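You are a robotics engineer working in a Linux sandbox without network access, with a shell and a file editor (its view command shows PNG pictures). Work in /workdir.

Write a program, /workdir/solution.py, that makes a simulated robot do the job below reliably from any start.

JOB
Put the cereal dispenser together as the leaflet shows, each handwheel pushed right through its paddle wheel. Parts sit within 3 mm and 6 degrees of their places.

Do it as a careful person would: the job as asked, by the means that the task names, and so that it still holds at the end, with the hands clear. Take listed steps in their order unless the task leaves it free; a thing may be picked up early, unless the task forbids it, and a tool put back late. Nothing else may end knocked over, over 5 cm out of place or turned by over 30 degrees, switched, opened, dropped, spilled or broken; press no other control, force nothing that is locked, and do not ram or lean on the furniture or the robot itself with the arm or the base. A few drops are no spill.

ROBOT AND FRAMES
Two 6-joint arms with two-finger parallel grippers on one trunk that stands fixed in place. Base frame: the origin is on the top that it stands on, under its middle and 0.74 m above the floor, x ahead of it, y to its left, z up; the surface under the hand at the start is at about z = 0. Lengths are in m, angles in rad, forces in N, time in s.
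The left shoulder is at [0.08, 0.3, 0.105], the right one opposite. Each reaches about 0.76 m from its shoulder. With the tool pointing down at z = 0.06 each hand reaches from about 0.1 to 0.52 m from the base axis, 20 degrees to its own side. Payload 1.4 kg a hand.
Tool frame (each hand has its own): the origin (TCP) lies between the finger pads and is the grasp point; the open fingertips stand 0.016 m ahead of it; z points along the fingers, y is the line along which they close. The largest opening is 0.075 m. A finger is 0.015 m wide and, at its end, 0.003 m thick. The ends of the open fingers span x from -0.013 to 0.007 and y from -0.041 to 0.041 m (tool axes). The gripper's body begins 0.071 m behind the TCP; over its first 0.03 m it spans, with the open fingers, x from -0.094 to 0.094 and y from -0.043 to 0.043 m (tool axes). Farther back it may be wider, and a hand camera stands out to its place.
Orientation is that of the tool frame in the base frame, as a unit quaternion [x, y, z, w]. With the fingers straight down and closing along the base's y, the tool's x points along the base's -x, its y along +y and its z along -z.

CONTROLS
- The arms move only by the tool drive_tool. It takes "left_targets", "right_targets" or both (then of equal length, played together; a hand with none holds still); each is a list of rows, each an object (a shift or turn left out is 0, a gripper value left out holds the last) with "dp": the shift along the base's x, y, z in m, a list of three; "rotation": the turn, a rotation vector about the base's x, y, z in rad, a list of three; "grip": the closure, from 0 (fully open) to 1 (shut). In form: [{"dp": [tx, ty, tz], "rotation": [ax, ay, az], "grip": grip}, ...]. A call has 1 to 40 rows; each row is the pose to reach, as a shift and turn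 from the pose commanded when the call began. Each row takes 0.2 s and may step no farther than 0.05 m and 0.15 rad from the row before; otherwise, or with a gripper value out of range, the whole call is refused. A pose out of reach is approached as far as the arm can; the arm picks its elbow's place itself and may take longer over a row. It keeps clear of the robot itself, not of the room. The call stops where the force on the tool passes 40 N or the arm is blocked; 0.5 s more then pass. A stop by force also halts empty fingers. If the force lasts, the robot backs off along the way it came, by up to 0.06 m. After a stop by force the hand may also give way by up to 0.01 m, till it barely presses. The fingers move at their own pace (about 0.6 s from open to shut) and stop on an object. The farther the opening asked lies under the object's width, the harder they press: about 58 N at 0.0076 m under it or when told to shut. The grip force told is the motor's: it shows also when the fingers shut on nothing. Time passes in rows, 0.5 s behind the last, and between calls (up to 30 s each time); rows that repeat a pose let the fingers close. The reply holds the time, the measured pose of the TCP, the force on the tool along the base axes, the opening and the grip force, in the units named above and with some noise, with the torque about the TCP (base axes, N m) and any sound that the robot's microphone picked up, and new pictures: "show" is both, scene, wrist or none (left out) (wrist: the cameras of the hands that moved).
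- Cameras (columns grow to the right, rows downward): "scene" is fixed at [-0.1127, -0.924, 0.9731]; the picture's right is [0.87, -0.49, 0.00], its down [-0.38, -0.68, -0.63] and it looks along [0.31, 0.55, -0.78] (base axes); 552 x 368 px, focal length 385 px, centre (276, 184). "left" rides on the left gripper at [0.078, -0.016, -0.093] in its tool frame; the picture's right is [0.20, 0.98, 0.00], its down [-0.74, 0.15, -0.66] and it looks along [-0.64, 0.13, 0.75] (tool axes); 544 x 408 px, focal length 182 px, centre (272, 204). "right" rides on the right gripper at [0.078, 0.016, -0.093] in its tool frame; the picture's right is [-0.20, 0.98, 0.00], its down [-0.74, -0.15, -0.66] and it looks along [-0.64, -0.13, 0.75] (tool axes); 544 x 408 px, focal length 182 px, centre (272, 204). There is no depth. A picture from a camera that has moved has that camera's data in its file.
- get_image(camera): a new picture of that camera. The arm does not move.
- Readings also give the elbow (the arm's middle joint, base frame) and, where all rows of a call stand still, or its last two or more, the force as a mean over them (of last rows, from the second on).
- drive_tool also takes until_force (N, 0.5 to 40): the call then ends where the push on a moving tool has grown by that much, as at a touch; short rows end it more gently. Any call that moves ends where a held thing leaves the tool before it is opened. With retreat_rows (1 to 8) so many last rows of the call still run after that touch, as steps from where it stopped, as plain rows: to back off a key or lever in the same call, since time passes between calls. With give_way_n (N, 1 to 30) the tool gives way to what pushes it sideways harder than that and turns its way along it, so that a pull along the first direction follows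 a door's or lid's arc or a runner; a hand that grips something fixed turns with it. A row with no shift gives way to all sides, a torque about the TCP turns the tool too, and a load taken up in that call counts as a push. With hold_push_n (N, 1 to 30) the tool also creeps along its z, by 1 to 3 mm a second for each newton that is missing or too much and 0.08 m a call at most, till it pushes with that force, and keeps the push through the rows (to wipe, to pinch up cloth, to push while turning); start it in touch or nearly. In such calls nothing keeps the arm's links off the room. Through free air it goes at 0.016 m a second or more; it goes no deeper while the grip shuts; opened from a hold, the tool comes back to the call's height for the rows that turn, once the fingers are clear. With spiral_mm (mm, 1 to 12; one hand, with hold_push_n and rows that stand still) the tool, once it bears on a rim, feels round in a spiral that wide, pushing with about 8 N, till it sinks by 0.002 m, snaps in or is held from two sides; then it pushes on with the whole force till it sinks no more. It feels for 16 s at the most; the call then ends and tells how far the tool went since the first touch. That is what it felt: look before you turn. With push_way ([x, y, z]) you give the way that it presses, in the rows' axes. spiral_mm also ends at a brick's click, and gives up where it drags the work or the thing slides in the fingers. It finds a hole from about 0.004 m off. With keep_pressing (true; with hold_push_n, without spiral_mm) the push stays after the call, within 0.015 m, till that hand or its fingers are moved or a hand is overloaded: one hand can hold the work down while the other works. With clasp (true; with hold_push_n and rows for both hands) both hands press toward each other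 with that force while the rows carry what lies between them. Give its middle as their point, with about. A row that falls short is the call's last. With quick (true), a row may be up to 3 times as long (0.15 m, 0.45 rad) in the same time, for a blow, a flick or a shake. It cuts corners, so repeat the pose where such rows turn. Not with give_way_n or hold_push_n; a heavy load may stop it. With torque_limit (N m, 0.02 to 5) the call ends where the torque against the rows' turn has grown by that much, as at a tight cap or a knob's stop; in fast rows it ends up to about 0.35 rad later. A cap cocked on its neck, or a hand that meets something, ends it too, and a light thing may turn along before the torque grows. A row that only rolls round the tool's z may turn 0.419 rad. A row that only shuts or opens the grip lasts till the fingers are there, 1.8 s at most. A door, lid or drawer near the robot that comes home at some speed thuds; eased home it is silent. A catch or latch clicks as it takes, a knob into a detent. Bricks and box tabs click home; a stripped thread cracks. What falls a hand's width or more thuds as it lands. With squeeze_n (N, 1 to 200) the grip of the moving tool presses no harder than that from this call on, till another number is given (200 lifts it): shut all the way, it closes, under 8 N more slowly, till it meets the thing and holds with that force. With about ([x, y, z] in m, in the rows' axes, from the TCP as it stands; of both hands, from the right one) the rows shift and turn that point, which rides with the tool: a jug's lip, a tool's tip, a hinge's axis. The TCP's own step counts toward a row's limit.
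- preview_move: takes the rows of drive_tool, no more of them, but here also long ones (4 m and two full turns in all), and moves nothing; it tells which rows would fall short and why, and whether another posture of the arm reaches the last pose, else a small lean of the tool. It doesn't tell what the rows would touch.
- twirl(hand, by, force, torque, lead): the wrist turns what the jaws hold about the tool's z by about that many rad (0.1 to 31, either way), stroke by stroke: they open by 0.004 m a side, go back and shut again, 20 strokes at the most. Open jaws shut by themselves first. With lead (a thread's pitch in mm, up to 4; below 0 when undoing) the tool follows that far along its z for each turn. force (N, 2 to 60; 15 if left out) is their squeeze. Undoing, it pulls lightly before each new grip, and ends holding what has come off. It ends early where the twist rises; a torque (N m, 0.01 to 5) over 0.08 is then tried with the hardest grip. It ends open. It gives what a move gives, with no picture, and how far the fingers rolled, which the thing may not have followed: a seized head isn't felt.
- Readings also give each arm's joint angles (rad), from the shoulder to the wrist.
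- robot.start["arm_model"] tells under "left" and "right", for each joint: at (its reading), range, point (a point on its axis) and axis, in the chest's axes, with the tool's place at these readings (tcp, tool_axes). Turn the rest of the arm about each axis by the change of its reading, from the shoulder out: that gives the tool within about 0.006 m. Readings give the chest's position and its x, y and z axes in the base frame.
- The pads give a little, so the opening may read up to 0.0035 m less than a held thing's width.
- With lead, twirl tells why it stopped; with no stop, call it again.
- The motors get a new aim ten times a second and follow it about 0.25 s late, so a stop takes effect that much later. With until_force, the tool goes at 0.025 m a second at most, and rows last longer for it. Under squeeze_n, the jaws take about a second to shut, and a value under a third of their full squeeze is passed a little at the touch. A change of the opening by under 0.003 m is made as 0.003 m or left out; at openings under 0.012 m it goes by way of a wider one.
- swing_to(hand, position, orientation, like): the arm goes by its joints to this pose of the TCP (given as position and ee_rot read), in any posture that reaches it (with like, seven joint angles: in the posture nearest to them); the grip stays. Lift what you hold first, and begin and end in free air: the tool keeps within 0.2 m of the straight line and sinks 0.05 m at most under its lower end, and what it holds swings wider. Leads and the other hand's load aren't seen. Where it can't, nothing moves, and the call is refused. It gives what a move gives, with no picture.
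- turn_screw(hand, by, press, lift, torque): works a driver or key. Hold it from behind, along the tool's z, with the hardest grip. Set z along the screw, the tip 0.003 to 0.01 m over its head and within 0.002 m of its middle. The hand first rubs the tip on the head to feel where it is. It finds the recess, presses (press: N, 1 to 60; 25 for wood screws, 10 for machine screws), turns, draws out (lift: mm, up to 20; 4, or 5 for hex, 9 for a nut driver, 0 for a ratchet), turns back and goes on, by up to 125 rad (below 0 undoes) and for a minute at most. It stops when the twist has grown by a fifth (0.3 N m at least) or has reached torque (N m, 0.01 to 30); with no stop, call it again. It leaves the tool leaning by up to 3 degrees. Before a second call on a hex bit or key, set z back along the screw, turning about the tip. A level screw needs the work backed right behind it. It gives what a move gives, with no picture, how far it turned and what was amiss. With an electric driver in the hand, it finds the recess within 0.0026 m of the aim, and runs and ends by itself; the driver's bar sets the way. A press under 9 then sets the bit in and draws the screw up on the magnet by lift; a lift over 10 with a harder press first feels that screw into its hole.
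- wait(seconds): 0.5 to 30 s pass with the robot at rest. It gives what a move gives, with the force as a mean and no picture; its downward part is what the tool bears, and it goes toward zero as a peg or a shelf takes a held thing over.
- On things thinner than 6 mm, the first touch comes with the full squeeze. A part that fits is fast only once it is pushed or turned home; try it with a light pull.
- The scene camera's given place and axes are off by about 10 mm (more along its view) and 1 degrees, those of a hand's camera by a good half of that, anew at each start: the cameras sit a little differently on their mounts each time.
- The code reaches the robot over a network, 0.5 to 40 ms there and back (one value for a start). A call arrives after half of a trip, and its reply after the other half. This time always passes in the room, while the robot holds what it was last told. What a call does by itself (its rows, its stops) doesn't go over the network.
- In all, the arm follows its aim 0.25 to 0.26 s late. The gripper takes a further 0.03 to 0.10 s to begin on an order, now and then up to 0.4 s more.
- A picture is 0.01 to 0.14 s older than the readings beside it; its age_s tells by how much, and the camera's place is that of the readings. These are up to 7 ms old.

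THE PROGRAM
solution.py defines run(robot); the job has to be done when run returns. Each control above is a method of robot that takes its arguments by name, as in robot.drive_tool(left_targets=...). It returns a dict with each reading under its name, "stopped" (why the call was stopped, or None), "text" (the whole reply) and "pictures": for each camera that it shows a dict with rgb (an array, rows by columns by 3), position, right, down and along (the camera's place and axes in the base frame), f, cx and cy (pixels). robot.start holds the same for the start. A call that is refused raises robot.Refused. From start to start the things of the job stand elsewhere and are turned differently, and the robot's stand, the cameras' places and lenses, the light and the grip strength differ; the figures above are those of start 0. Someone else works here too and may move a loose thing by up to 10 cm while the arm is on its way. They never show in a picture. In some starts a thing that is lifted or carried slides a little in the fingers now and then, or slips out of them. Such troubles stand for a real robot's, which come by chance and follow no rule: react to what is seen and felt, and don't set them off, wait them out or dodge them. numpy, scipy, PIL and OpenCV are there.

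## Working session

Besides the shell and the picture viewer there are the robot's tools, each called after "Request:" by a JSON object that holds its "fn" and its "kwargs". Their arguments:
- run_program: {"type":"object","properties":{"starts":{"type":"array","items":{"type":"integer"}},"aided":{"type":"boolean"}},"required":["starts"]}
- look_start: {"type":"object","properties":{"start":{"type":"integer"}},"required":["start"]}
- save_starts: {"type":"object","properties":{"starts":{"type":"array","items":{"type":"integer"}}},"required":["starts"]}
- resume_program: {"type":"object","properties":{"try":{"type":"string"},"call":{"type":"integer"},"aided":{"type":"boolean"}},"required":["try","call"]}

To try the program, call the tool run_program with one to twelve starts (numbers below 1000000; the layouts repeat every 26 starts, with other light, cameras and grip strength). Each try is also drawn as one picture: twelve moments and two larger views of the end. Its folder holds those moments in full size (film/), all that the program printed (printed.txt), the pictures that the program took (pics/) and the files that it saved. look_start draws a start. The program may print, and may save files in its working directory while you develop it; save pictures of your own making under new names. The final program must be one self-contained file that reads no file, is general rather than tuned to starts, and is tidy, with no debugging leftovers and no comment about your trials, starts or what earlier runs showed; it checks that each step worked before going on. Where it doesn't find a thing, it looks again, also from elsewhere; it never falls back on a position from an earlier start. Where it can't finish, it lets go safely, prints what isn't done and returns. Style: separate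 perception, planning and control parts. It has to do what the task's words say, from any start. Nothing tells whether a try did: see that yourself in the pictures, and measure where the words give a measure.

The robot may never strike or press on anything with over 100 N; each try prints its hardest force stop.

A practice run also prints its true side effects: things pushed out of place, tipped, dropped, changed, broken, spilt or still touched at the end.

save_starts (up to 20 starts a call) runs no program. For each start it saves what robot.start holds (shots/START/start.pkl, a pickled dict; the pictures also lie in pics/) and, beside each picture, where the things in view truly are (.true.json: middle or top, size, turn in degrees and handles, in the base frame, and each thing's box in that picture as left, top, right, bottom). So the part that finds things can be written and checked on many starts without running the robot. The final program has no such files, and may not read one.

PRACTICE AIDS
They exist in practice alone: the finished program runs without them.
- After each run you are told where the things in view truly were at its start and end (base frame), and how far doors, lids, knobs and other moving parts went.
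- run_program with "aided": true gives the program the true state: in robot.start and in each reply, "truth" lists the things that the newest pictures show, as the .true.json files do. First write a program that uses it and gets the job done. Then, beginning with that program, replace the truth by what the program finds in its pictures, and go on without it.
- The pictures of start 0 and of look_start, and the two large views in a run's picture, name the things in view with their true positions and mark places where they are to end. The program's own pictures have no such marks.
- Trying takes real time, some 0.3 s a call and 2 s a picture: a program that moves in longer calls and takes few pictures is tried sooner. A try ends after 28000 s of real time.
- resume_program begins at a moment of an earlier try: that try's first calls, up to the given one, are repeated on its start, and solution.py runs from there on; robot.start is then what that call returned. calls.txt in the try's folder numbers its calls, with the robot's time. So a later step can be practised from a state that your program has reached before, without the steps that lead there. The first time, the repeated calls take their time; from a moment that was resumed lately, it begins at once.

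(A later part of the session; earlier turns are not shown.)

Request:
{"fn": "run_program", "kwargs": {"starts": [461,462,463,464,465,466,467,468,469,470,471,473], "aided": true}}

```text
start 461: the simulator could not run this start; take another

start 462: the program ran to its end; ended at 1874 s after 867 calls; force stops 1, the hardest at 40 N; side effects: none; picture: runs/102_start462/film.png
truly, at the start (base frame, m): dispenser stand middle [0.271, -0.292, 0.065], turned -88.0 degrees; crumb tray middle [0.269, -0.801, 0.01], turned 37.0 degrees; dispenser bridge middle [0.308, 0.178, 0.006], turned 6.0 degrees; dispenser chute middle [0.143, -0.145, 0.033], turned -90.0 degrees; paddle wheel middle [0.11, -0.012, 0.019], turned -58.0 degrees; orange handwheel middle [0.217, 0.062, 0.017], turned -90.0 degrees; cereal hopper middle [0.316, -0.077, 0.065], turned -86.0 degrees; orange hopper lid middle [0.385, 0.044, 0.016], turned -92.0 degrees; dispenser chute middle [0.14, -0.403, 0.033], turned -69.0 degrees; green handwheel middle [0.217, -0.662, 0.017], turned -90.0 degrees; cereal hopper middle [0.412, -0.465, 0.065], turned -90.0 degrees; green hopper lid middle [0.418, -0.618, 0.016], turned -116.0 degrees; dispenser leaflet middle [0.592, 0.012, 0.133], turned -87.0 degrees; card deck middle [0.585, 0.62, 0.01], turned -83.0 degrees
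truly, at the end (base frame, m): dispenser stand middle [0.313, -0.231, 0.065], turned -90.0 degrees; crumb tray middle [0.312, -0.232, 0.026], turned -90.0 degrees; dispenser bridge middle [0.313, -0.231, 0.116], turned -90.0 degrees; dispenser chute middle [0.313, -0.172, 0.139], turned -89.0 degrees; paddle wheel middle [0.313, -0.172, 0.157], turned -89.0 degrees; orange handwheel middle [0.302, -0.172, 0.157], turned 96.0 degrees; cereal hopper middle [0.313, -0.172, 0.231], turned -90.0 degrees; orange hopper lid middle [0.313, -0.172, 0.305], turned -90.0 degrees; dispenser chute middle [0.314, -0.292, 0.139], turned -88.0 degrees; green handwheel middle [0.302, -0.292, 0.157], turned -88.0 degrees; cereal hopper middle [0.313, -0.292, 0.231], turned -89.0 degrees; green hopper lid middle [0.313, -0.291, 0.305], turned -88.0 degrees
The dispenser is put together.

start 463: the program ran to its end; ended at 1313 s after 591 calls; force stops 0; side effects: none; picture: runs/102_start463/film.png
truly, at the start (base frame, m): dispenser stand middle [0.237, -0.205, 0.065], turned -85.0 degrees; crumb tray middle [0.152, -0.697, 0.01], turned 16.0 degrees; dispenser bridge middle [0.328, 0.289, 0.006], turned -21.0 degrees; dispenser chute middle [0.152, -0.001, 0.033], turned -117.0 degrees; paddle wheel middle [0.103, 0.086, 0.019], turned -107.0 degrees; orange handwheel middle [0.217, 0.162, 0.017], turned -90.0 degrees; cereal hopper middle [0.392, 0.004, 0.065], turned -59.0 degrees; orange hopper lid middle [0.33, 0.14, 0.016], turned -91.0 degrees; dispenser chute middle [0.137, -0.418, 0.033], turned -72.0 degrees; paddle wheel middle [0.156, -0.499, 0.019], turned -107.0 degrees; green handwheel middle [0.217, -0.562, 0.017], turned -90.0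 degrees; cereal hopper middle [0.447, -0.335, 0.065], turned -99.0 degrees; green hopper lid middle [0.367, -0.503, 0.016], turned -69.0 degrees; dispenser leaflet middle [0.598, 0.132, 0.133], turned -88.0 degrees
truly, at the end (base frame, m): dispenser stand middle [0.284, -0.177, 0.065], turned -77.0 degrees; crumb tray middle [0.283, -0.178, 0.026], turned -77.0 degrees; dispenser bridge middle [0.284, -0.176, 0.116], turned 103.0 degrees; dispenser chute middle [0.271, -0.117, 0.139], turned -77.0 degrees; paddle wheel middle [0.272, -0.116, 0.157], turned 102.0 degrees; orange handwheel middle [0.261, -0.119, 0.157], turned -82.0 degrees; cereal hopper middle [0.272, -0.117, 0.231], turned -77.0 degrees; orange hopper lid middle [0.272, -0.117, 0.305], turned -168.0 degrees; dispenser chute middle [0.298, -0.234, 0.139], turned -77.0 degrees; paddle wheel middle [0.297, -0.235, 0.157], turned -77.0 degrees; green handwheel middle [0.287, -0.237, 0.157], turned -77.0 degrees; cereal hopper middle [0.298, -0.235, 0.231], turned -77.0 degrees; green hopper lid middle [0.299, -0.234, 0.305], turned 13.0 degrees
The dispenser is put together.

start 464: the program ran to its end; ended at 1502 s after 677 calls; force stops 1, the hardest at 40 N; side effects: none; picture: runs/102_start464/film.png
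truly, at the start (base frame, m): dispenser stand middle [0.2, -0.194, 0.065], turned -87.0 degrees; crumb tray middle [0.306, -0.685, 0.01], turned 0.0 degrees; dispenser bridge middle [0.281, 0.297, 0.006], turned 9.0 degrees; dispenser chute middle [0.249, 0.008, 0.033], turned -82.0 degrees; paddle wheel middle [0.26, 0.092, 0.019], turned -81.0 degrees; orange handwheel middle [0.217, 0.162, 0.017], turned -90.0 degrees; cereal hopper middle [0.352, -0.11, 0.065], turned -70.0 degrees; orange hopper lid middle [0.385, 0.144, 0.016], turned -88.0 degrees; dispenser chute middle [0.148, -0.394, 0.033], turned -87.0 degrees; paddle wheel middle [0.252, -0.432, 0.019], turned -123.0 degrees; green handwheel middle [0.217, -0.562, 0.017], turned -90.0 degrees; cereal hopper middle [0.384, -0.383, 0.065], turned -88.0 degrees; green hopper lid middle [0.426, -0.532, 0.016], turned -73.0 degrees; dispenser leaflet middle [0.588, 0.135, 0.133], turned -85.0 degrees
truly, at the end (base frame, m): dispenser stand middle [0.298, -0.184, 0.065], turned -93.0 degrees; crumb tray middle [0.297, -0.184, 0.026], turned 87.0 degrees; dispenser bridge middle [0.298, -0.184, 0.116], turned 88.0 degrees; dispenser chute middle [0.3, -0.124, 0.139], turned -93.0 degrees; paddle wheel middle [0.301, -0.123, 0.157], turned -93.0 degrees; orange handwheel middle [0.29, -0.123, 0.157], turned -99.0 degrees; cereal hopper middle [0.301, -0.124, 0.231], turned -94.0 degrees; orange hopper lid middle [0.301, -0.125, 0.305], turned -94.0 degrees; dispenser chute middle [0.296, -0.244, 0.139], turned -91.0 degrees; paddle wheel middle [0.295, -0.244, 0.157], turned -91.0 degrees; green handwheel middle [0.285, -0.244, 0.157], turned -91.0 degrees; cereal hopper middle [0.296, -0.244, 0.231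], turned -91.0 degrees; green hopper lid middle [0.297, -0.245, 0.305], turned -1.0 degrees
The dispenser is put together.

start 465: the program ran to its end; ended at 2117 s after 887 calls; force stops 0; side effects: none; picture: runs/102_start465/film.png
truly, at the start (base frame, m): dispenser stand middle [0.205, -0.201, 0.065], turned -84.0 degrees; crumb tray middle [0.374, -0.677, 0.01], turned 12.0 degrees; dispenser bridge middle [0.28, 0.289, 0.006], turned -10.0 degrees; dispenser chute middle [0.236, 0.001, 0.033], turned -78.0 degrees; paddle wheel middle [0.149, -0.006, 0.019], turned -72.0 degrees; orange handwheel middle [0.217, 0.162, 0.017], turned -90.0 degrees; cereal hopper middle [0.369, -0.091, 0.065], turned -86.0 degrees; orange hopper lid middle [0.386, 0.044, 0.016], turned -117.0 degrees; dispenser chute middle [0.159, -0.402, 0.033], turned -91.0 degrees; paddle wheel middle [0.22, -0.494, 0.019], turned -113.0 degrees; green handwheel middle [0.217, -0.562, 0.017], turned -90.0 degrees; cereal hopper middle [0.371, -0.298, 0.065], turned -102.0 degrees; green hopper lid middle [0.352, -0.45, 0.016], turned -93.0 degrees; dispenser leaflet middle [0.583, 0.108, 0.133], turned -88.0 degrees
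truly, at the end (base frame, m): dispenser stand middle [0.285, -0.183, 0.065], turned -83.0 degrees; crumb tray middle [0.285, -0.184, 0.026], turned 97.0 degrees; dispenser bridge middle [0.285, -0.183, 0.116], turned 97.0 degrees; dispenser chute middle [0.479, -0.163, 0.033], turned 84.0 degrees; paddle wheel middle [0.425, -0.271, 0.019], turned -123.0 degrees; orange handwheel middle [0.082, -0.144, 0.043], turned 173.0 degrees; cereal hopper middle [0.098, -0.8, 0.065], turned 174.0 degrees; orange hopper lid middle [0.386, 0.044, 0.016], turned -117.0 degrees; dispenser chute middle [0.291, -0.242, 0.139], turned -84.0 degrees; paddle wheel middle [0.291, -0.243, 0.157], turned -83.0 degrees; green handwheel middle [0.28, -0.244, 0.157], turned -84.0 degrees; cereal hopper middle [0.091, -0.514, 0.065], turned 157.0 degrees; green hopper lid middle [0.352, -0.45, 0.016], turned -93.0 degrees
Not done, or not in its place: chute, paddle wheel, orange handwheel, hopper, hopper, orange lid, green lid.

start 466: the program ran to its end; ended at 1107 s after 535 calls; force stops 0; side effects: none; picture: runs/102_start466/film.png
truly, at the start (base frame, m): dispenser stand middle [0.28, -0.201, 0.065], turned -84.0 degrees; crumb tray middle [0.181, -0.677, 0.01], turned -19.0 degrees; dispenser bridge middle [0.313, 0.282, 0.006], turned -5.0 degrees; dispenser chute middle [0.149, -0.043, 0.033], turned -86.0 degrees; paddle wheel middle [0.204, 0.096, 0.019], turned -75.0 degrees; orange handwheel middle [0.217, 0.162, 0.017], turned -90.0 degrees; cereal hopper middle [0.323, 0.011, 0.065], turned -92.0 degrees; orange hopper lid middle [0.37, 0.163, 0.016], turned -96.0 degrees; dispenser chute middle [0.146, -0.433, 0.033], turned -113.0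 degrees; paddle wheel middle [0.23, -0.407, 0.019], turned -91.0 degrees; green handwheel middle [0.217, -0.562, 0.017], turned -90.0 degrees; cereal hopper middle [0.345, -0.415, 0.065], turned -83.0 degrees; green hopper lid middle [0.403, -0.547, 0.016], turned -94.0 degrees; dispenser leaflet middle [0.581, 0.11, 0.133], turned -87.0 degrees
truly, at the end (base frame, m): dispenser stand middle [0.291, -0.198, 0.065], turned -90.0 degrees; crumb tray middle [0.29, -0.199, 0.026], turned 90.0 degrees; dispenser bridge middle [0.292, -0.198, 0.116], turned 90.0 degrees; dispenser chute middle [0.292, -0.139, 0.139], turned -89.0 degrees; paddle wheel middle [0.291, -0.139, 0.157], turned -89.0 degrees; orange handwheel middle [0.28, -0.139, 0.157], turned -89.0 degrees; cereal hopper middle [0.292, -0.139, 0.231], turned -89.0 degrees; orange hopper lid middle [0.292, -0.139, 0.305], turned -89.0 degrees; dispenser chute middle [0.291, -0.259, 0.139], turned -89.0 degrees; paddle wheel middle [0.291, -0.259, 0.157], turned -89.0 degrees; green handwheel middle [0.281, -0.259, 0.157], turned -88.0 degrees; cereal hopper middle [0.292, -0.258, 0.231], turned -89.0 degrees; green hopper lid middle [0.292, -0.257, 0.305], turned -89.0 degrees
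The dispenser is put together.

start 467: the program ran to its end; ended at 1225 s after 539 calls; force stops 0; side effects: none; picture: runs/102_start467/film.png
truly, at the start (base frame, m): dispenser stand middle [0.278, -0.298, 0.065], turned -80.0 degrees; crumb tray middle [0.226, -0.789, 0.01], turned 25.0 degrees; dispenser bridge middle [0.313, 0.207, 0.006], turned -10.0 degrees; dispenser chute middle [0.193, -0.093, 0.033], turned -123.0 degrees; paddle wheel middle [0.201, -0.001, 0.019], turned -100.0 degrees; orange handwheel middle [0.217, 0.062, 0.017], turned -90.0 degrees; cereal hopper middle [0.359, -0.078, 0.065], turned -99.0 degrees; orange hopper lid middle [0.353, 0.071, 0.016], turned -95.0 degrees; dispenser chute middle [0.146, -0.367, 0.033], turned -87.0 degrees; paddle wheel middle [0.13, -0.58, 0.019], turned -54.0 degrees; green handwheel middle [0.217, -0.662, 0.017], turned -90.0 degrees; cereal hopper middle [0.319, -0.521, 0.065], turned -96.0 degrees; green hopper lid middle [0.417, -0.656, 0.016], turned -115.0 degrees; dispenser leaflet middle [0.613, 0.073, 0.133], turned -90.0 degrees; card deck middle [0.585, 0.62, 0.01], turned -83.0 degrees
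truly, at the end (base frame, m): dispenser stand middle [0.357, -0.321, 0.065], turned -79.0 degrees; crumb tray middle [0.356, -0.322, 0.026], turned -79.0 degrees; dispenser bridge middle [0.357, -0.322, 0.116], turned -79.0 degrees; dispenser chute middle [0.344, -0.263, 0.139], turned -78.0 degrees; orange handwheel middle [0.334, -0.265, 0.157], turned 103.0 degrees; cereal hopper middle [0.345, -0.263, 0.231], turned -168.0 degrees; orange hopper lid middle [0.346, -0.263, 0.305], turned -168.0 degrees; dispenser chute middle [0.368, -0.38, 0.139], turned -78.0 degrees; green handwheel middle [0.357, -0.383, 0.157], turned -78.0 degrees; cereal hopper middle [0.368, -0.38, 0.231], turned -78.0 degrees; green hopper lid middle [0.368, -0.38, 0.305], turned -78.0 degrees
The dispenser is put together.

start 468: the program ran to its end; ended at 1408 s after 630 calls; force stops 0; side effects: none; picture: runs/102_start468/film.png
truly, at the start (base frame, m): dispenser stand middle [0.274, -0.309, 0.065], turned -90.0 degrees; crumb tray middle [0.34, -0.752, 0.01], turned 3.0 degrees; dispenser bridge middle [0.278, 0.175, 0.006], turned -12.0 degrees; dispenser chute middle [0.095, -0.132, 0.033], turned -93.0 degrees; paddle wheel middle [0.121, -0.037, 0.019], turned -99.0 degrees; orange handwheel middle [0.217, 0.062, 0.017], turned -90.0 degrees; cereal hopper middle [0.371, -0.089, 0.065], turned -103.0 degrees; orange hopper lid middle [0.34, 0.041, 0.016], turned -88.0 degrees; dispenser chute middle [0.136, -0.48, 0.033], turned -67.0 degrees; paddle wheel middle [0.18, -0.593, 0.019], turned -53.0 degrees; green handwheel middle [0.217, -0.662, 0.017], turned -90.0 degrees; cereal hopper middle [0.436, -0.412, 0.065], turned -97.0 degrees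; green hopper lid middle [0.396, -0.609, 0.016], turned -84.0 degrees; dispenser leaflet middle [0.581, 0.105, 0.133], turned -86.0 degrees; card deck middle [0.585, 0.62, 0.01], turned -83.0 degrees
truly, at the end (base frame, m): dispenser stand middle [0.3, -0.222, 0.065], turned -90.0 degrees; crumb tray middle [0.299, -0.223, 0.026], turned 90.0 degrees; dispenser bridge middle [0.3, -0.222, 0.116], turned 91.0 degrees; dispenser chute middle [0.299, -0.162, 0.139], turned 91.0 degrees; paddle wheel middle [0.3, -0.161, 0.157], turned -89.0 degrees; orange handwheel middle [0.288, -0.161, 0.157], turned -95.0 degrees; cereal hopper middle [0.3, -0.162, 0.231], turned -180.0 degrees; orange hopper lid middle [0.3, -0.161, 0.305], turned -90.0 degrees; dispenser chute middle [0.3, -0.281, 0.139], turned -89.0 degrees; paddle wheel middle [0.301, -0.281, 0.157], turned 91.0 degrees; green handwheel middle [0.289, -0.281, 0.157], turned -89.0 degrees; cereal hopper middle [0.3, -0.281, 0.231], turned -88.0 degrees; green hopper lid middle [0.301, -0.281, 0.305], turned 2.0 degrees
The dispenser is put together.

start 469: the program ran to its end; ended at 1158 s after 554 calls; force stops 0; side effects: none; picture: runs/102_start469/film.png
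truly, at the start (base frame, m): dispenser stand middle [0.255, -0.199, 0.065], turned -81.0 degrees; crumb tray middle [0.265, -0.661, 0.01], turned -3.0 degrees; dispenser bridge middle [0.281, 0.29, 0.006], turned -19.0 degrees; dispenser chute middle [0.133, 0.01, 0.033], turned -100.0 degrees; paddle wheel middle [0.296, 0.053, 0.019], turned -99.0 degrees; orange handwheel middle [0.217, 0.162, 0.017], turned -90.0 degrees; cereal hopper middle [0.394, 0.025, 0.065], turned -87.0 degrees; orange hopper lid middle [0.33, 0.142, 0.016], turned -90.0 degrees; dispenser chute middle [0.166, -0.41, 0.033], turned -77.0 degrees; paddle wheel middle [0.135, -0.484, 0.019], turned -95.0 degrees; green handwheel middle [0.217, -0.562, 0.017], turned -90.0 degrees; cereal hopper middle [0.431, -0.319, 0.065], turned -114.0 degrees; green hopper lid middle [0.403, -0.465, 0.016], turned -101.0 degrees; dispenser leaflet middle [0.584, 0.126, 0.133], turned -93.0 degrees
truly, at the end (base frame, m): dispenser stand middle [0.258, -0.132, 0.065], turned -83.0 degrees; crumb tray middle [0.257, -0.133, 0.026], turned 97.0 degrees; dispenser bridge middle [0.259, -0.132, 0.116], turned -83.0 degrees; dispenser chute middle [0.251, -0.072, 0.139], turned -83.0 degrees; paddle wheel middle [0.251, -0.072, 0.157], turned -83.0 degrees; orange handwheel middle [0.24, -0.074, 0.157], turned -84.0 degrees; cereal hopper middle [0.251, -0.073, 0.231], turned -83.0 degrees; orange hopper lid middle [0.25, -0.073, 0.305], turned -173.0 degrees; dispenser chute middle [0.266, -0.191, 0.139], turned -83.0 degrees; paddle wheel middle [0.266, -0.191, 0.157], turned -83.0 degrees; green handwheel middle [0.255, -0.192, 0.157], turned -84.0 degrees; cereal hopper middle [0.266, -0.191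, 0.231], turned -173.0 degrees; green hopper lid middle [0.267, -0.191, 0.305], turned -83.0 degrees
The dispenser is put together.

start 470: the program ran to its end; ended at 1410 s after 647 calls; force stops 0; side effects: none; picture: runs/102_start470/film.png
truly, at the start (base frame, m): dispenser stand middle [0.222, -0.207, 0.065], turned -90.0 degrees; crumb tray middle [0.249, -0.678, 0.01], turned 18.0 degrees; dispenser bridge middle [0.322, 0.276, 0.006], turned 7.0 degrees; dispenser chute middle [0.099, -0.047, 0.033], turned -71.0 degrees; paddle wheel middle [0.268, 0.072, 0.019], turned -74.0 degrees; orange handwheel middle [0.217, 0.162, 0.017], turned -90.0 degrees; cereal hopper middle [0.362, -0.082, 0.065], turned -74.0 degrees; orange hopper lid middle [0.37, 0.087, 0.016], turned -91.0 degrees; dispenser chute middle [0.179, -0.405, 0.033], turned -105.0 degrees; paddle wheel middle [0.139, -0.49, 0.019], turned -68.0 degrees; green handwheel middle [0.217, -0.562, 0.017], turned -90.0 degrees; cereal hopper middle [0.382, -0.385, 0.065], turned -123.0 degrees; green hopper lid middle [0.33, -0.542, 0.016], turned -90.0 degrees; dispenser leaflet middle [0.596, 0.16, 0.133], turned -92.0 degrees
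truly, at the end (base frame, m): dispenser stand middle [0.261, -0.121, 0.065], turned -80.0 degrees; crumb tray middle [0.26, -0.121, 0.026], turned 100.0 degrees; dispenser bridge middle [0.261, -0.121, 0.116], turned -80.0 degrees; dispenser chute middle [0.25, -0.062, 0.139], turned -80.0 degrees; paddle wheel middle [0.249, -0.062, 0.157], turned 100.0 degrees; orange handwheel middle [0.239, -0.063, 0.157], turned -82.0 degrees; cereal hopper middle [0.25, -0.062, 0.231], turned -80.0 degrees; orange hopper lid middle [0.25, -0.062, 0.305], turned -80.0 degrees; dispenser chute middle [0.271, -0.18, 0.139], turned -80.0 degrees; green handwheel middle [0.261, -0.182, 0.157], turned -81.0 degrees; cereal hopper middle [0.271, -0.18, 0.231], turned -80.0 degrees; green hopper lid middle [0.271, -0.179, 0.305], turned -80.0 degrees
The dispenser is put together.

start 471: the program ran to its end; ended at 1590 s after 708 calls; force stops 0; side effects: none; picture: runs/102_start471/film.png
truly, at the start (base frame, m): dispenser stand middle [0.245, -0.199, 0.065], turned -84.0 degrees; crumb tray middle [0.213, -0.707, 0.01], turned -16.0 degrees; dispenser bridge middle [0.293, 0.285, 0.006], turned -1.0 degrees; dispenser chute middle [0.171, 0.019, 0.033], turned -92.0 degrees; paddle wheel middle [0.118, 0.1, 0.019], turned -106.0 degrees; orange handwheel middle [0.217, 0.162, 0.017], turned -90.0 degrees; cereal hopper middle [0.421, -0.112, 0.065], turned -66.0 degrees; orange hopper lid middle [0.382, 0.129, 0.016], turned -81.0 degrees; dispenser chute middle [0.265, -0.412, 0.033], turned -84.0 degrees; paddle wheel middle [0.13, -0.415, 0.019], turned -66.0 degrees; green handwheel middle [0.217, -0.562, 0.017], turned -90.0 degrees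; cereal hopper middle [0.399, -0.417, 0.065], turned -70.0 degrees; green hopper lid middle [0.357, -0.573, 0.016], turned -92.0 degrees; dispenser leaflet middle [0.571, 0.184, 0.133], turned -91.0 degrees
truly, at the end (base frame, m): dispenser stand middle [0.26, -0.165, 0.065], turned -81.0 degrees; crumb tray middle [0.259, -0.166, 0.026], turned 99.0 degrees; dispenser bridge middle [0.26, -0.165, 0.116], turned -81.0 degrees; dispenser chute middle [0.252, -0.105, 0.139], turned -82.0 degrees; paddle wheel middle [0.252, -0.104, 0.157], turned 98.0 degrees; orange handwheel middle [0.241, -0.106, 0.157], turned -82.0 degrees; cereal hopper middle [0.252, -0.105, 0.231], turned -82.0 degrees; orange hopper lid middle [0.253, -0.105, 0.305], turned -172.0 degrees; dispenser chute middle [0.269, -0.224, 0.139], turned -80.0 degrees; green handwheel middle [0.258, -0.226, 0.157], turned -81.0 degrees; cereal hopper middle [0.269, -0.224, 0.231], turned -81.0 degrees; green hopper lid middle [0.269, -0.223, 0.305], turned 9.0 degrees
The dispenser is put together.

start 473: the program ran to its end; ended at 1438 s after 667 calls; force stops 0; side effects: none; picture: runs/102_start473/film.png
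truly, at the start (base frame, m): dispenser stand middle [0.236, -0.309, 0.065], turned -87.0 degrees; crumb tray middle [0.203, -0.764, 0.01], turned 6.0 degrees; dispenser bridge middle [0.209, 0.175, 0.006], turned 1.0 degrees; dispenser chute middle [0.119, -0.108, 0.033], turned -125.0 degrees; paddle wheel middle [0.244, -0.086, 0.019], turned -96.0 degrees; orange handwheel middle [0.217, 0.062, 0.017], turned -90.0 degrees; cereal hopper middle [0.371, -0.084, 0.065], turned -76.0 degrees; orange hopper lid middle [0.377, 0.045, 0.016], turned -96.0 degrees; dispenser chute middle [0.101, -0.439, 0.033], turned -98.0 degrees; paddle wheel middle [0.183, -0.498, 0.019], turned -114.0 degrees; cereal hopper middle [0.458, -0.467, 0.065], turned -66.0 degrees; green hopper lid middle [0.344, -0.624, 0.016], turned -104.0 degrees; dispenser leaflet middle [0.591, 0.028, 0.133], turned -85.0 degrees; card deck middle [0.585, 0.62, 0.01], turned -83.0 degrees
truly, at the end (base frame, m): dispenser stand middle [0.334, -0.336, 0.065], turned -85.0 degrees; crumb tray middle [0.333, -0.336, 0.026], turned 95.0 degrees; dispenser bridge middle [0.334, -0.337, 0.116], turned -85.0 degrees; dispenser chute middle [0.329, -0.277, 0.139], turned 96.0 degrees; paddle wheel middle [0.329, -0.277, 0.157], turned -84.0 degrees; orange handwheel middle [0.319, -0.278, 0.157], turned -85.0 degrees; cereal hopper middle [0.33, -0.278, 0.231], turned -84.0 degrees; orange hopper lid middle [0.331, -0.278, 0.305], turned -174.0 degrees; dispenser chute middle [0.34, -0.396, 0.139], turned -83.0 degrees; paddle wheel middle [0.34, -0.396, 0.157], turned -83.0 degrees; green handwheel middle [0.329, -0.397, 0.157], turned -83.0 degrees; cereal hopper middle [0.34, -0.396, 0.231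], turned 8.0 degrees; green hopper lid middle [0.34, -0.396, 0.305], turned -82.0 degrees
The dispenser is put together.
```

```bash
cd /workdir; tools/sm 102 | tail -60; grep -h "^AB" runs/102_*/log.txt | head -80
```

```text
 st>R trR ol>R br>L brR chR chR pwR pwR ohL ghR hoL hoR olR glR FIN
  END tr1.4 br1.0 ch1.6 ch1.5 pawh2.9 pawh0.7 orha1.9 grha1.0 ho2.2 ho0.7 orli2.2 grli2.1
The dispenser is put together.
== 102_start464 677  1502 
 ho>R st>R gh>R trR 
  !95 the right arm stopped in row 6 (right hand): the held thing left the tool; the commanded pose is now
  !108 the right arm stopped in row 15 (right hand): the force on the tool passed its limit at 40 N (the re
  trR br>L brR chL 
  !209 the chute has moved
  chR chR pwR pwR ohL ghR hoR hoR olR glR FIN
  END tr1.0 br0.0 ch1.1 ch1.1 pawh1.1 pawh0.1 orha1.1 grha0.7 ho0.1 ho1.1 orli0.9 grli2.4
The dispenser is put together.
== 102_start465 887  2115 
 ho>R ho>R st>R trR br>L brR chL chR pw>R pwR pwR gh>R ohL ghR ho>R hoR 
  !554 the hopper does not come in line with its place
  !617 the hopper does not go in
  !622 the right arm is held up x13
  !706 the chute is not in its place
  !883 the hands find no way to put the chute in
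  END tr1.0 br0.0 ch119.3/9.00 ch1.4 pawh250.0/9.00 pawh1.4 orha218.6/9.00 grha2.2 ho719.4/9.00 ho376.5/9.00 orli351.1/9.00 grli360.7/9.00
Not done, or not in its place: chute, paddle wheel, orange handwheel, hopper, hopper, orange lid, green lid.
== 102_start466 535  1107 
 st>L trR ch>R br>L brR chR chR pwR ho>R pwR ohL ghR hoR hoR olR glR FIN
  END tr1.4/0.95 br1.0 ch1.4 ch1.0 pawh1.0 pawh1.0 orha1.3 grha1.0 ho1.4 ho1.0 orli1.4 grli1.4
The dispenser is put together.
== 102_start467 539  1224 
 st>R 
  !21 the stand has moved
  trR br>L brR chR chR pwR pwR ohL ghR hoR hoR olR glR FIN
  END tr1.4 br1.0 ch1.8 ch0.5 pawh120.8 pawh1.8 orha1.8 grha1.8 ho1.1 ho0.5 orli1.0 grli0.5
The dispenser is put together.
== 102_start468 630  1407 
 ho>R st>R trR br>L brR chR chR pwR 
  !214 the paddle wheel has moved
  pwR pwR ohL ghR hoR hoR olR glR FIN
  END tr1.4 br0.0 ch1.0 ch1.0 pawh1.0 pawh1.4 orha2.1 grha1.3 ho0.0 ho1.0 orli1.0 grli1.4
The dispenser is put together.
== 102_start469 554  1158 
 st>R trR brL chL chR pw>R pwR pwR ohL ghR hoL hoR olL glR FIN
  END tr1.4 br1.0 ch0.6 ch0.9 pawh0.6 pawh0.9 orha0.6 grha0.8 ho0.6 ho0.9 orli0.9 grli1.7
The dispenser is put together.
== 102_start470 647  1410 
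 ho>R st>R oh>L trR brL chR ch>R chR pw>L pwR pwR ohL ghR hoR hoR olL glR FIN
  END tr1.0 br0.0 ch0.6 ch0.4 pawh1.6 pawh0.4 orha1.7 grha0.4 ho0.6 ho0.4 orli0.6 grli1.1
The dispenser is put together.
== 102_start471 708  1589 
 st>R trR brL chL chR pwR pwR ohL ghR hoL hoR 
  !535 the hopper does not go in x2
  hoR ol>L olR glR FIN
  END tr1.4/2.71 br0.0 ch1.6 ch0.4 pawh2.2 pawh0.4 orha1.4 grha1.3 ho1.6 ho0.4 orli2.5 grli1.3
The dispenser is put together.
== 102_start473 667  1437 
 ho>R st>R st>R trR br>L brR 
  !162 the right arm stopped in row 13 (right hand): the held thing left the tool; the commanded pose is no
  !180 the right arm stopped in row 11 (right hand): the held thing left the tool; the commanded pose is no
  brR chR 
  !220 the chute has moved
  chR chR pwR pwR ohR ho>R ghR hoR hoR olR glR FIN
  END tr1.0 br1.0 ch0.8 ch0.8 pawh0.8 pawh0.8 orha0.9 grha0.3 ho2.2 ho0.8 orli2.9 grli0.8
The dispenser is put together.
```

```bash
cd /workdir; cat tools/absol.py; cat src/n_handle.py
```

```text
exec(open('/workdir/tools/dev.py').read())
_engage=Hand.engage
def engage(self,part,seat):
    if part.name=='hopper' and not getattr(seat,'tried',0):
        seat.tried=1; rng=np.random.default_rng(REC.n)
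        for g in range(3):
            noise=rng.normal(size=3)*[1.6,1.6,0]*MM
            for back in rng.permutation([0,2.0,4.0]):
                lean=self.tool.pose()[:3,2]*[1,1,0]
                aside=noise+seat.lead*lean
                (gap,feels,snug,enough),home=seat.stages()
                self.arm.glide([shifted(seat.pose_at(gap),aside)@inverse(part.local)],step=2*MM,tail=5,free=False)
                zs=[seat.misfit(gap)[1]]
                for inner,(outer,beyond) in zip([1*MM,*feels[:,0]],feels):
                    if zs[-1]<snug: break
                    self.arm.sweep(seat.spiral(shifted(seat.pose_at(gap),aside-back*MM*unit(lean)),inner,outer)@inverse(part.local))
                    zs.append(seat.misfit(gap)[1])
                self.watch_held(part)
                th=min([t for t in REC.T if t['name']=='cereal hopper'],key=lambda t:norm(t['centre']-part.middle()))
                log('AB',g,back,'%.1f %.1f'%(noise@unit(lean)/MM,noise@np.cross(UP,unit(lean))/MM),'%.0f'%(th['centre'][2]*1000-231),'%.1f'%(seat.misfit(gap)[1]/MM),*['%.1f'%(z/MM) for z in zs])
                self.withdraw((seat.depth+3*MM-seat.misfit(0.0)[1])*seat.direction())
                self.align(part,seat)
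                if len(zs)==1 or zs[0]<2.5*MM: break
    return _engage(self,part,seat)
Hand.engage=engage
def run(robot): dev_run(robot)


# ======================================================================================
# Control: taking a part, putting it in its place and checking that it is there
# ======================================================================================

PRESS = 2.5 * MM


class Hand:
    """One arm, guided by the eyes."""

    def __init__(self, robot, world, eyes, name):
        self.world, self.eyes, self.name = world, eyes, name
        self.arm, self.tool = Arm(robot, world, name), world.tools[name]
        self.gripped = None

    def look(self, watched=()):
        return self.eyes.look(self.name, watched)

    def body(self, opening=0.0):
        return present_body(self.world, self.name, opening)

    def go(self, goal, grip=None, settle=False, short=0.0):
        """Goes to a tool pose, or stops that far short of it. Tells whether there was a way to go."""
        body = self.body(grip or 0.0)
        path = Route(body, self.tool.joints(), joints_for(self.name, goal)).find()
        if path is None:
            raise Trouble(f"the {self.name} arm finds no clear way")
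        path = dense(path, 0.01)
        count = np.flatnonzero(apart(tool_pose(self.name, path), goal) >= short).max(initial=0)
        if count:
            self.arm.travel(path[:count + 1], body, grip, settle)
        return count > 0

    def park(self):
        if np.abs(self.tool.joints() - PARKED[self.name]).max() > 8 * DEG:
            self.go(tool_pose(self.name, PARKED[self.name]))

    def rise(self):
        """Goes straight up from the start, over everything that stands on the table."""
        start = self.tool.pose()
        outward = unit((start[:3, 3] - arm_root(self.name)) * [1, 1, 0])
        pitched = rot_exp(np.cross(outward, UP) * 22 * DEG) @ start[:3, :3]
        poses = np.array([start, shifted(start, 0.015 * UP), frame(start[:3, 3] + 0.1 * UP - 0.04 * outward, pitched)])
        self.arm.travel(joints_for(self.name, poses), self.body())

    def withdraw(self, shift):
        self.arm.glide([shifted(self.tool.pose(), shift)], step=5 * MM, tail=3, free=False)

    def confirm(self, part, expected):
        """Makes sure that a part still lies where the plan has it. Tells whether it showed."""
        sight = self.look([part])
        if part.misses or not part.known:
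            raise Change(f"the {part.name} is not where it was")
        part.relabel(part.pose(), expected)
        if apart(part.pose(), expected) > 0.012 or angle_between(part.pose(), expected) > 10 * DEG:
            raise Change(f"the {part.name} has moved")
        return part in sight.fits

    def approach(self, part, hold):
        """Brings the open hand over a part, with a look from a safe distance on the way."""
        relative = inverse(hold.place.pose) @ hold.tool
        hover = lambda: shifted(part.pose() @ relative, hold.back)
        shown = self.go(hover(), hold.grasp.opening, short=0.08) and self.confirm(part, hold.place.pose)
        self.go(hover(), hold.grasp.opening, settle=True)
        for _ in range(3):
            if not (self.confirm(part, hold.place.pose) or shown):
                raise Trouble(f"the {part.name} does not show from above")
            if apart(self.tool.pose(), hover()) < 6 * MM:
                break
            self.arm.glide([hover()])
        return hover(), part.pose() @ relative

    def close_on(self, part, hover, target, grasp):
        self.arm.glide([hover, target], step=5 * MM)
        if apart(self.tool.pose(), target) > 1.5 * MM:
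            self.arm.glide([target])
        self.arm.grip(0.0)
        if abs(self.tool.opening + 1.2 * MM - grasp.width) > 4 * MM or self.tool.opening < 0.4 * grasp.width:
            raise Trouble(f"the fingers did not close on the {part.name} as they should")

    def take(self, part, hold):
        hover, target = self.approach(part, hold)
        try:
            self.close_on(part, hover, target, hold.grasp)
        except Trouble:
            self.arm.relax()
            self.arm.grip(hold.grasp.opening)
            self.withdraw(hover[:3, 3] - self.tool.pose()[:3, 3])
            raise
        variants = part.kind.symmetries @ hold.grasp.pose
        actual = inverse(part.pose()) @ self.tool.pose()
        nominal = variants[np.argmin(angle_between(variants, actual) + 10 * apart(variants, actual))]
        grasp = nudged(nominal, offset(nominal, actual) * [1, 0, 1, 0, 1, 0])
        part.put(self.tool, inverse(grasp), spread((2, 0.7, 2), (1.5, 3, 1.5)))
        part.grasp, self.gripped = hold.grasp, self.tool.opening
        self.withdraw(hold.place.way)
        self.watch_held(part)

    def watch_held(self, part, others=()):
        """Sees how a part sits in the fingers now, and whether some others have moved. Tells what showed."""
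        part.loosen(spread((0.5, 0.2, 0.5), (0.3, 0.6, 0.3)))
        sight = self.look([part, *others])
        if part.misses == 1:
            sight = self.look([part, *others])
        if self.is_empty():
            raise Change(f"the {part.name} has slipped out of the fingers")
        return sight.fits

    def is_empty(self):
        return self.tool.opening < max(self.gripped - 5 * MM, 0.4 * self.gripped)

    def carry_near(self, part, place):
        """Carries a part toward its place, and makes sure from a safe distance that nothing has moved there."""
        supports = [(support, support.pose()) for support in place.supports]
        if self.go(shifted(place.pose, place.way) @ inverse(part.local), short=0.11):
            self.eyes.look("scene")
            self.watch_held(part, place.supports[-1:])
        if any(not support.known or apart(support.pose(), pose) > 0.015 for support, pose in supports):
            raise Change("the stand has moved")

    def vantage(self, part, seat):
        """A tool pose near the front of a seat from which its supports show past the held part, and whether they will."""
        front, body = seat.pose_at(norm(seat.way)) @ inverse(part.local), self.body()
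        draws = np.random.default_rng(0).uniform(-1, 1, (2, 120, 3))
        tilts = Rotation.from_rotvec(draws[0] * np.linspace(-0.3, 0.55, 120).clip(0)[:, None]).as_matrix()
        poses = frame(front[:3, 3] + draws[1] * [0.065, 0.065, 0.02] + 0.035 * UP, tilts @ front[:3, :3])
        q = joints_for(self.name, poses)
        poses = poses[(body.spare(q) > 0.1) & (body.clearance(q) > 0.02)]
        shown = np.array([self.eyes.would_show(self.name, pose, seat.place().supports).sum() for pose in poses])
        for k in np.argsort(1500 * apart(poses, front) + 200 * angle_between(poses, front) - 80 * np.sqrt(np.minimum(shown, 200) / 30)):
            if Route(body, *joints_for(self.name, np.array([poses[k], front]))).is_straight(0.01):
                return poses[k], shown[k] > 60
        return front, False

    def align(self, part, seat):
        """Brings a held part right in front of its seat, looking and correcting in turn, and asking less each time."""
        for slack in np.geomspace(1, 3.5, 14) * MM:
            ready = seat.depth + 0.02 * part.kind.radius + 2 * slack
            self.arm.glide([seat.pose_at(ready) @ inverse(part.local)])
            across, along = seat.misfit(ready)
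            if across < slack and abs(along) < 2 * slack:
                self.watch_held(part)
                if part.misses > 1:
                    raise Trouble(f"it does not show how the {part.name} sits in the fingers")
                across, along = seat.misfit(ready)
                if across < 1.2 * slack and abs(along) < 3 * slack:
                    return
        raise Trouble(f"the {part.name} does not come in line with its place")

    def feel(self, part, seat, aside, gap, feels, snug):
        """Moves a held part on till that gap is left, feeling round where it bears on a rim."""
        target = lambda beyond: shifted(seat.pose_at(gap or -beyond), aside * (gap > 0))
        self.arm.glide([target(PRESS) @ inverse(part.local)], step=2 * MM, tail=5, free=False)
        for inner, (outer, beyond) in zip([1 * MM, *feels[:, 0]], feels):
            if seat.misfit(gap)[1] < snug:
                break
            self.arm.sweep(seat.spiral(target(beyond), inner, outer) @ inverse(part.local))

    def press(self, part, seat, aside, gap, feels, snug, enough):
        """Feels a held part in till that gap is left. Tells if it got there."""
        self.feel(part, seat, aside, gap, feels, snug)
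        self.watch_held(part)
        return seat.misfit(gap)[1] < enough

    def feed(self, part, seat, aside, gap):
        """Feels a shaft into its chute till that gap is left. Tells the gap that is left, and how far the chute has tipped."""
        self.feel(part, seat, aside, gap, seat.feels, seat.snug)
        seat.support.part.tip(CHUTE_HEEL)
        self.watch_held(part)
        return seat.misfit(0.0)[1], seat.support.part.settle()

    def thread(self, part, seat):
        """Feeds a shaft in a little at a time, as a miss would push the chute over, and then most of the way home."""
        aside, gap = seat.next_aim(), seat.depth
        while gap > seat.depth - 8 * MM:
            before, (gap, tilt) = gap, self.feed(part, seat, aside, gap - 7 * MM)
            if gap > before - 1.6 * MM or tilt > 4 * DEG or seat.upset():
                return False
        return self.feed(part, seat, aside, 0.0)[0] < seat.slack and not seat.upset()

    def nest(self, part, seat):
        """Sets a part between low rails: its far corner first, well inside, then against the rails, the held wall last."""
        half, hand = np.abs(part.kind.skin).max(0)[:2] / MM, inverse(part.local)[:2, 3] / MM
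        sides, held = np.where(hand < 0, 1, -1), np.abs(hand) > 0.8 * half
        corner = at(*sides * half)
        for outward, height, rise in ((-4 - held, 11, 8), (-4 - held, -1.5, 8), (4.5, -1, 8), (4, -1, 5 * held), (1 + 2.5 * held, -1, -4 * held)):
            slopes = sides * rise / (2 * half)
            tipped = corner @ at(*sides * outward, height, rot_x(-slopes[1]) @ rot_y(slopes[0])) @ inverse(corner)
            self.arm.glide([seat.pose() @ tipped @ inverse(part.local)], step=2 * MM, tail=2, free=False)
        self.watch_held(part)
        across, along = seat.misfit(0.0)
        return along < seat.snug or (along < seat.slack and across < seat.snug)

    def engage(self, part, seat):
        """Takes a part from right in front of its seat into it."""
        if seat.railed or seat.sideways:
            return (self.nest if seat.railed else self.thread)(part, seat)
        aside = seat.next_aim() + seat.lead * self.tool.pose()[:3, 2] * [1, 1, 0]
        past_rim, home = seat.stages()
        if not (self.press(part, seat, aside, *past_rim) and self.press(part, seat, aside, *home)):
            return False
        across, along = seat.misfit(0.0)
        return (along < seat.snug + 1 * MM and across < 4.5 * MM) or self.press(part, seat, aside, *home)

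    def insert(self, part, seat):
        front, supports = lambda: seat.pose_at(norm(seat.way)) @ inverse(part.local), seat.place().supports
        vantage, in_sight = self.vantage(part, seat)
        self.go(vantage)
        if not any(seen.seated() or seen in supports for seen in self.watch_held(part, supports[-1:])) and in_sight:
            raise Trouble(f"the place for the {part.name} does not show")
        self.go(front(), settle=True)
        for _ in range(len(SHAFT_AIMS) if seat.sideways else 4):
            self.align(part, seat)
            if seat.upset():
                break
            if self.engage(part, seat):
                return
            self.withdraw((seat.depth + 3 * MM - seat.misfit(0.0)[1]) * seat.direction())
        seat.support.part.suspect = seat.upset() or not self.world.bears(seat.support.part)
        self.arm.glide([front()], tail=3)
        raise Trouble(f"the {part.name} does not go in")

    def centre(self, part, seat):
        """Draws the parts under a seated one back to the middle of their play, from where the handwheels pushed them."""
        if seat.shallow and not seat.railed:
            middle = shifted(seat.pose_at(-1 * MM), -seat.off_centre())
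            self.arm.glide([middle @ at(y=-1.0) @ inverse(part.local)], tail=6, free=False)

    def set_down(self, part, place):
        tool = lambda shift: shifted(place.pose, shift) @ inverse(part.local)
        self.go(tool(place.way), settle=True)
        self.watch_held(part)
        for beyond in (1.5 * MM, 7 * MM):
            self.arm.glide([tool(-beyond * UP)], step=3 * MM, tail=4, free=False)
            if (part.pose() - place.pose)[2, 3] < 6 * MM:
                return
        self.withdraw(place.way)
        raise Trouble(f"the {part.name} does not come down on the table")

    def slide(self, part, place):
        """Draws a heavy part over the table."""
        start = part.kind.level(part.pose())
        count = int(max(apart(start, place.pose), part.kind.radius * angle_between(start, place.pose)) / 0.01) + 1
        self.arm.haul([blend(start, place.pose, k / count) @ inverse(start) @ self.tool.pose() for k in range(1, count + 1)])
        part.loosen(spread((3, 1, 3), (2, 6, 2)))
        self.watch_held(part)

    def let_go(self, part, seat):
        self.arm.relax()
        self.arm.grip(part.grasp.release())
        if seat:
            part.sit(seat.support.part, seat.local, seat.play)
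        else:
            part.lay(part.kind.level(part.pose()), 5, 4)

    def push_home(self, seat, holding, beyond):
        """Pushes with the fingers on a handwheel's knob, leaning as in that tool pose and aiming that far beyond its seat."""
        touch = touching(self.name, seat, holding)
        clear, pushed = (shifted(touch, gap * seat.direction()) for gap in (RUN_UP + max(seat.misfit(0.0)[1], 0), -beyond))
        self.arm.glide([clear], tail=4)
        self.arm.grip(PUSH_OPENING)
        self.arm.glide([pushed], step=2.5 * MM, tail=5, free=False)
        self.arm.glide([clear], tail=2, free=False)
        seat.part.sit(seat.support.part, seat.local, seat.play)

    def push_again(self, seat, touch):
        """Comes back to a seated handwheel and pushes it while it stands out; lightly at first, to keep its chute centred."""
        relative = inverse(seat.pose()) @ touch
        self.go(shifted(touch, STAND_OFF * seat.direction()), PUSH_OPENING, settle=True)
        for beyond, enough in np.array([(-1.5, 2.3), (1, 2.8), (4, 3.2)]) * MM:
            seat.part.loosen(spread((0, 3, 0), 0))
            shown = seat.part in self.look([seat.part]).fits
            chute_out = np.clip(seat.off_centre() @ seat.direction(), 0, 1.5 * MM)
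            if shown and seat.misfit(0.0)[1] + chute_out < enough:
                break
            self.push_home(seat, seat.pose() @ relative, beyond + chute_out)
            self.withdraw((STAND_OFF - RUN_UP) * seat.direction())

    def nudge(self, seat, path):
        """Pushes a seated part about with the fingertips, along a path in its axes. Tells whether it then showed."""
        self.go(seat.pose() @ path[0], PUSH_OPENING, settle=True)
        self.look([seat.part])
        for poses in np.split(path[1:], [2, 4]):
            self.arm.glide(seat.pose() @ poses, step=5 * MM, tail=4, free=False)
        seat.part.sit(seat.support.part, seat.local, seat.play)
        return seat.part in self.look([seat.part]).fits

    def put(self, part, hold, seat):
        """Brings a held part to its place and lets go. Tells whether it then showed."""
        if seat:
            self.carry_near(part, hold.place)
            self.insert(part, seat)
            self.centre(part, seat)
        elif hold.place.way.any():
            self.carry_near(part, hold.place)
            self.set_down(part, hold.place)
        else:
            self.slide(part, hold.place)
        left = seat and max(seat.misfit(0.0)[1] - 5 * MM, 0)
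        self.let_go(part, seat)
        if seat and seat.sideways:
            self.push_home(seat, self.tool.pose(), 8 * MM - left)
            self.arm.grip(part.grasp.release())
        self.withdraw(hold.back)
        return part in self.look([part]).fits
```

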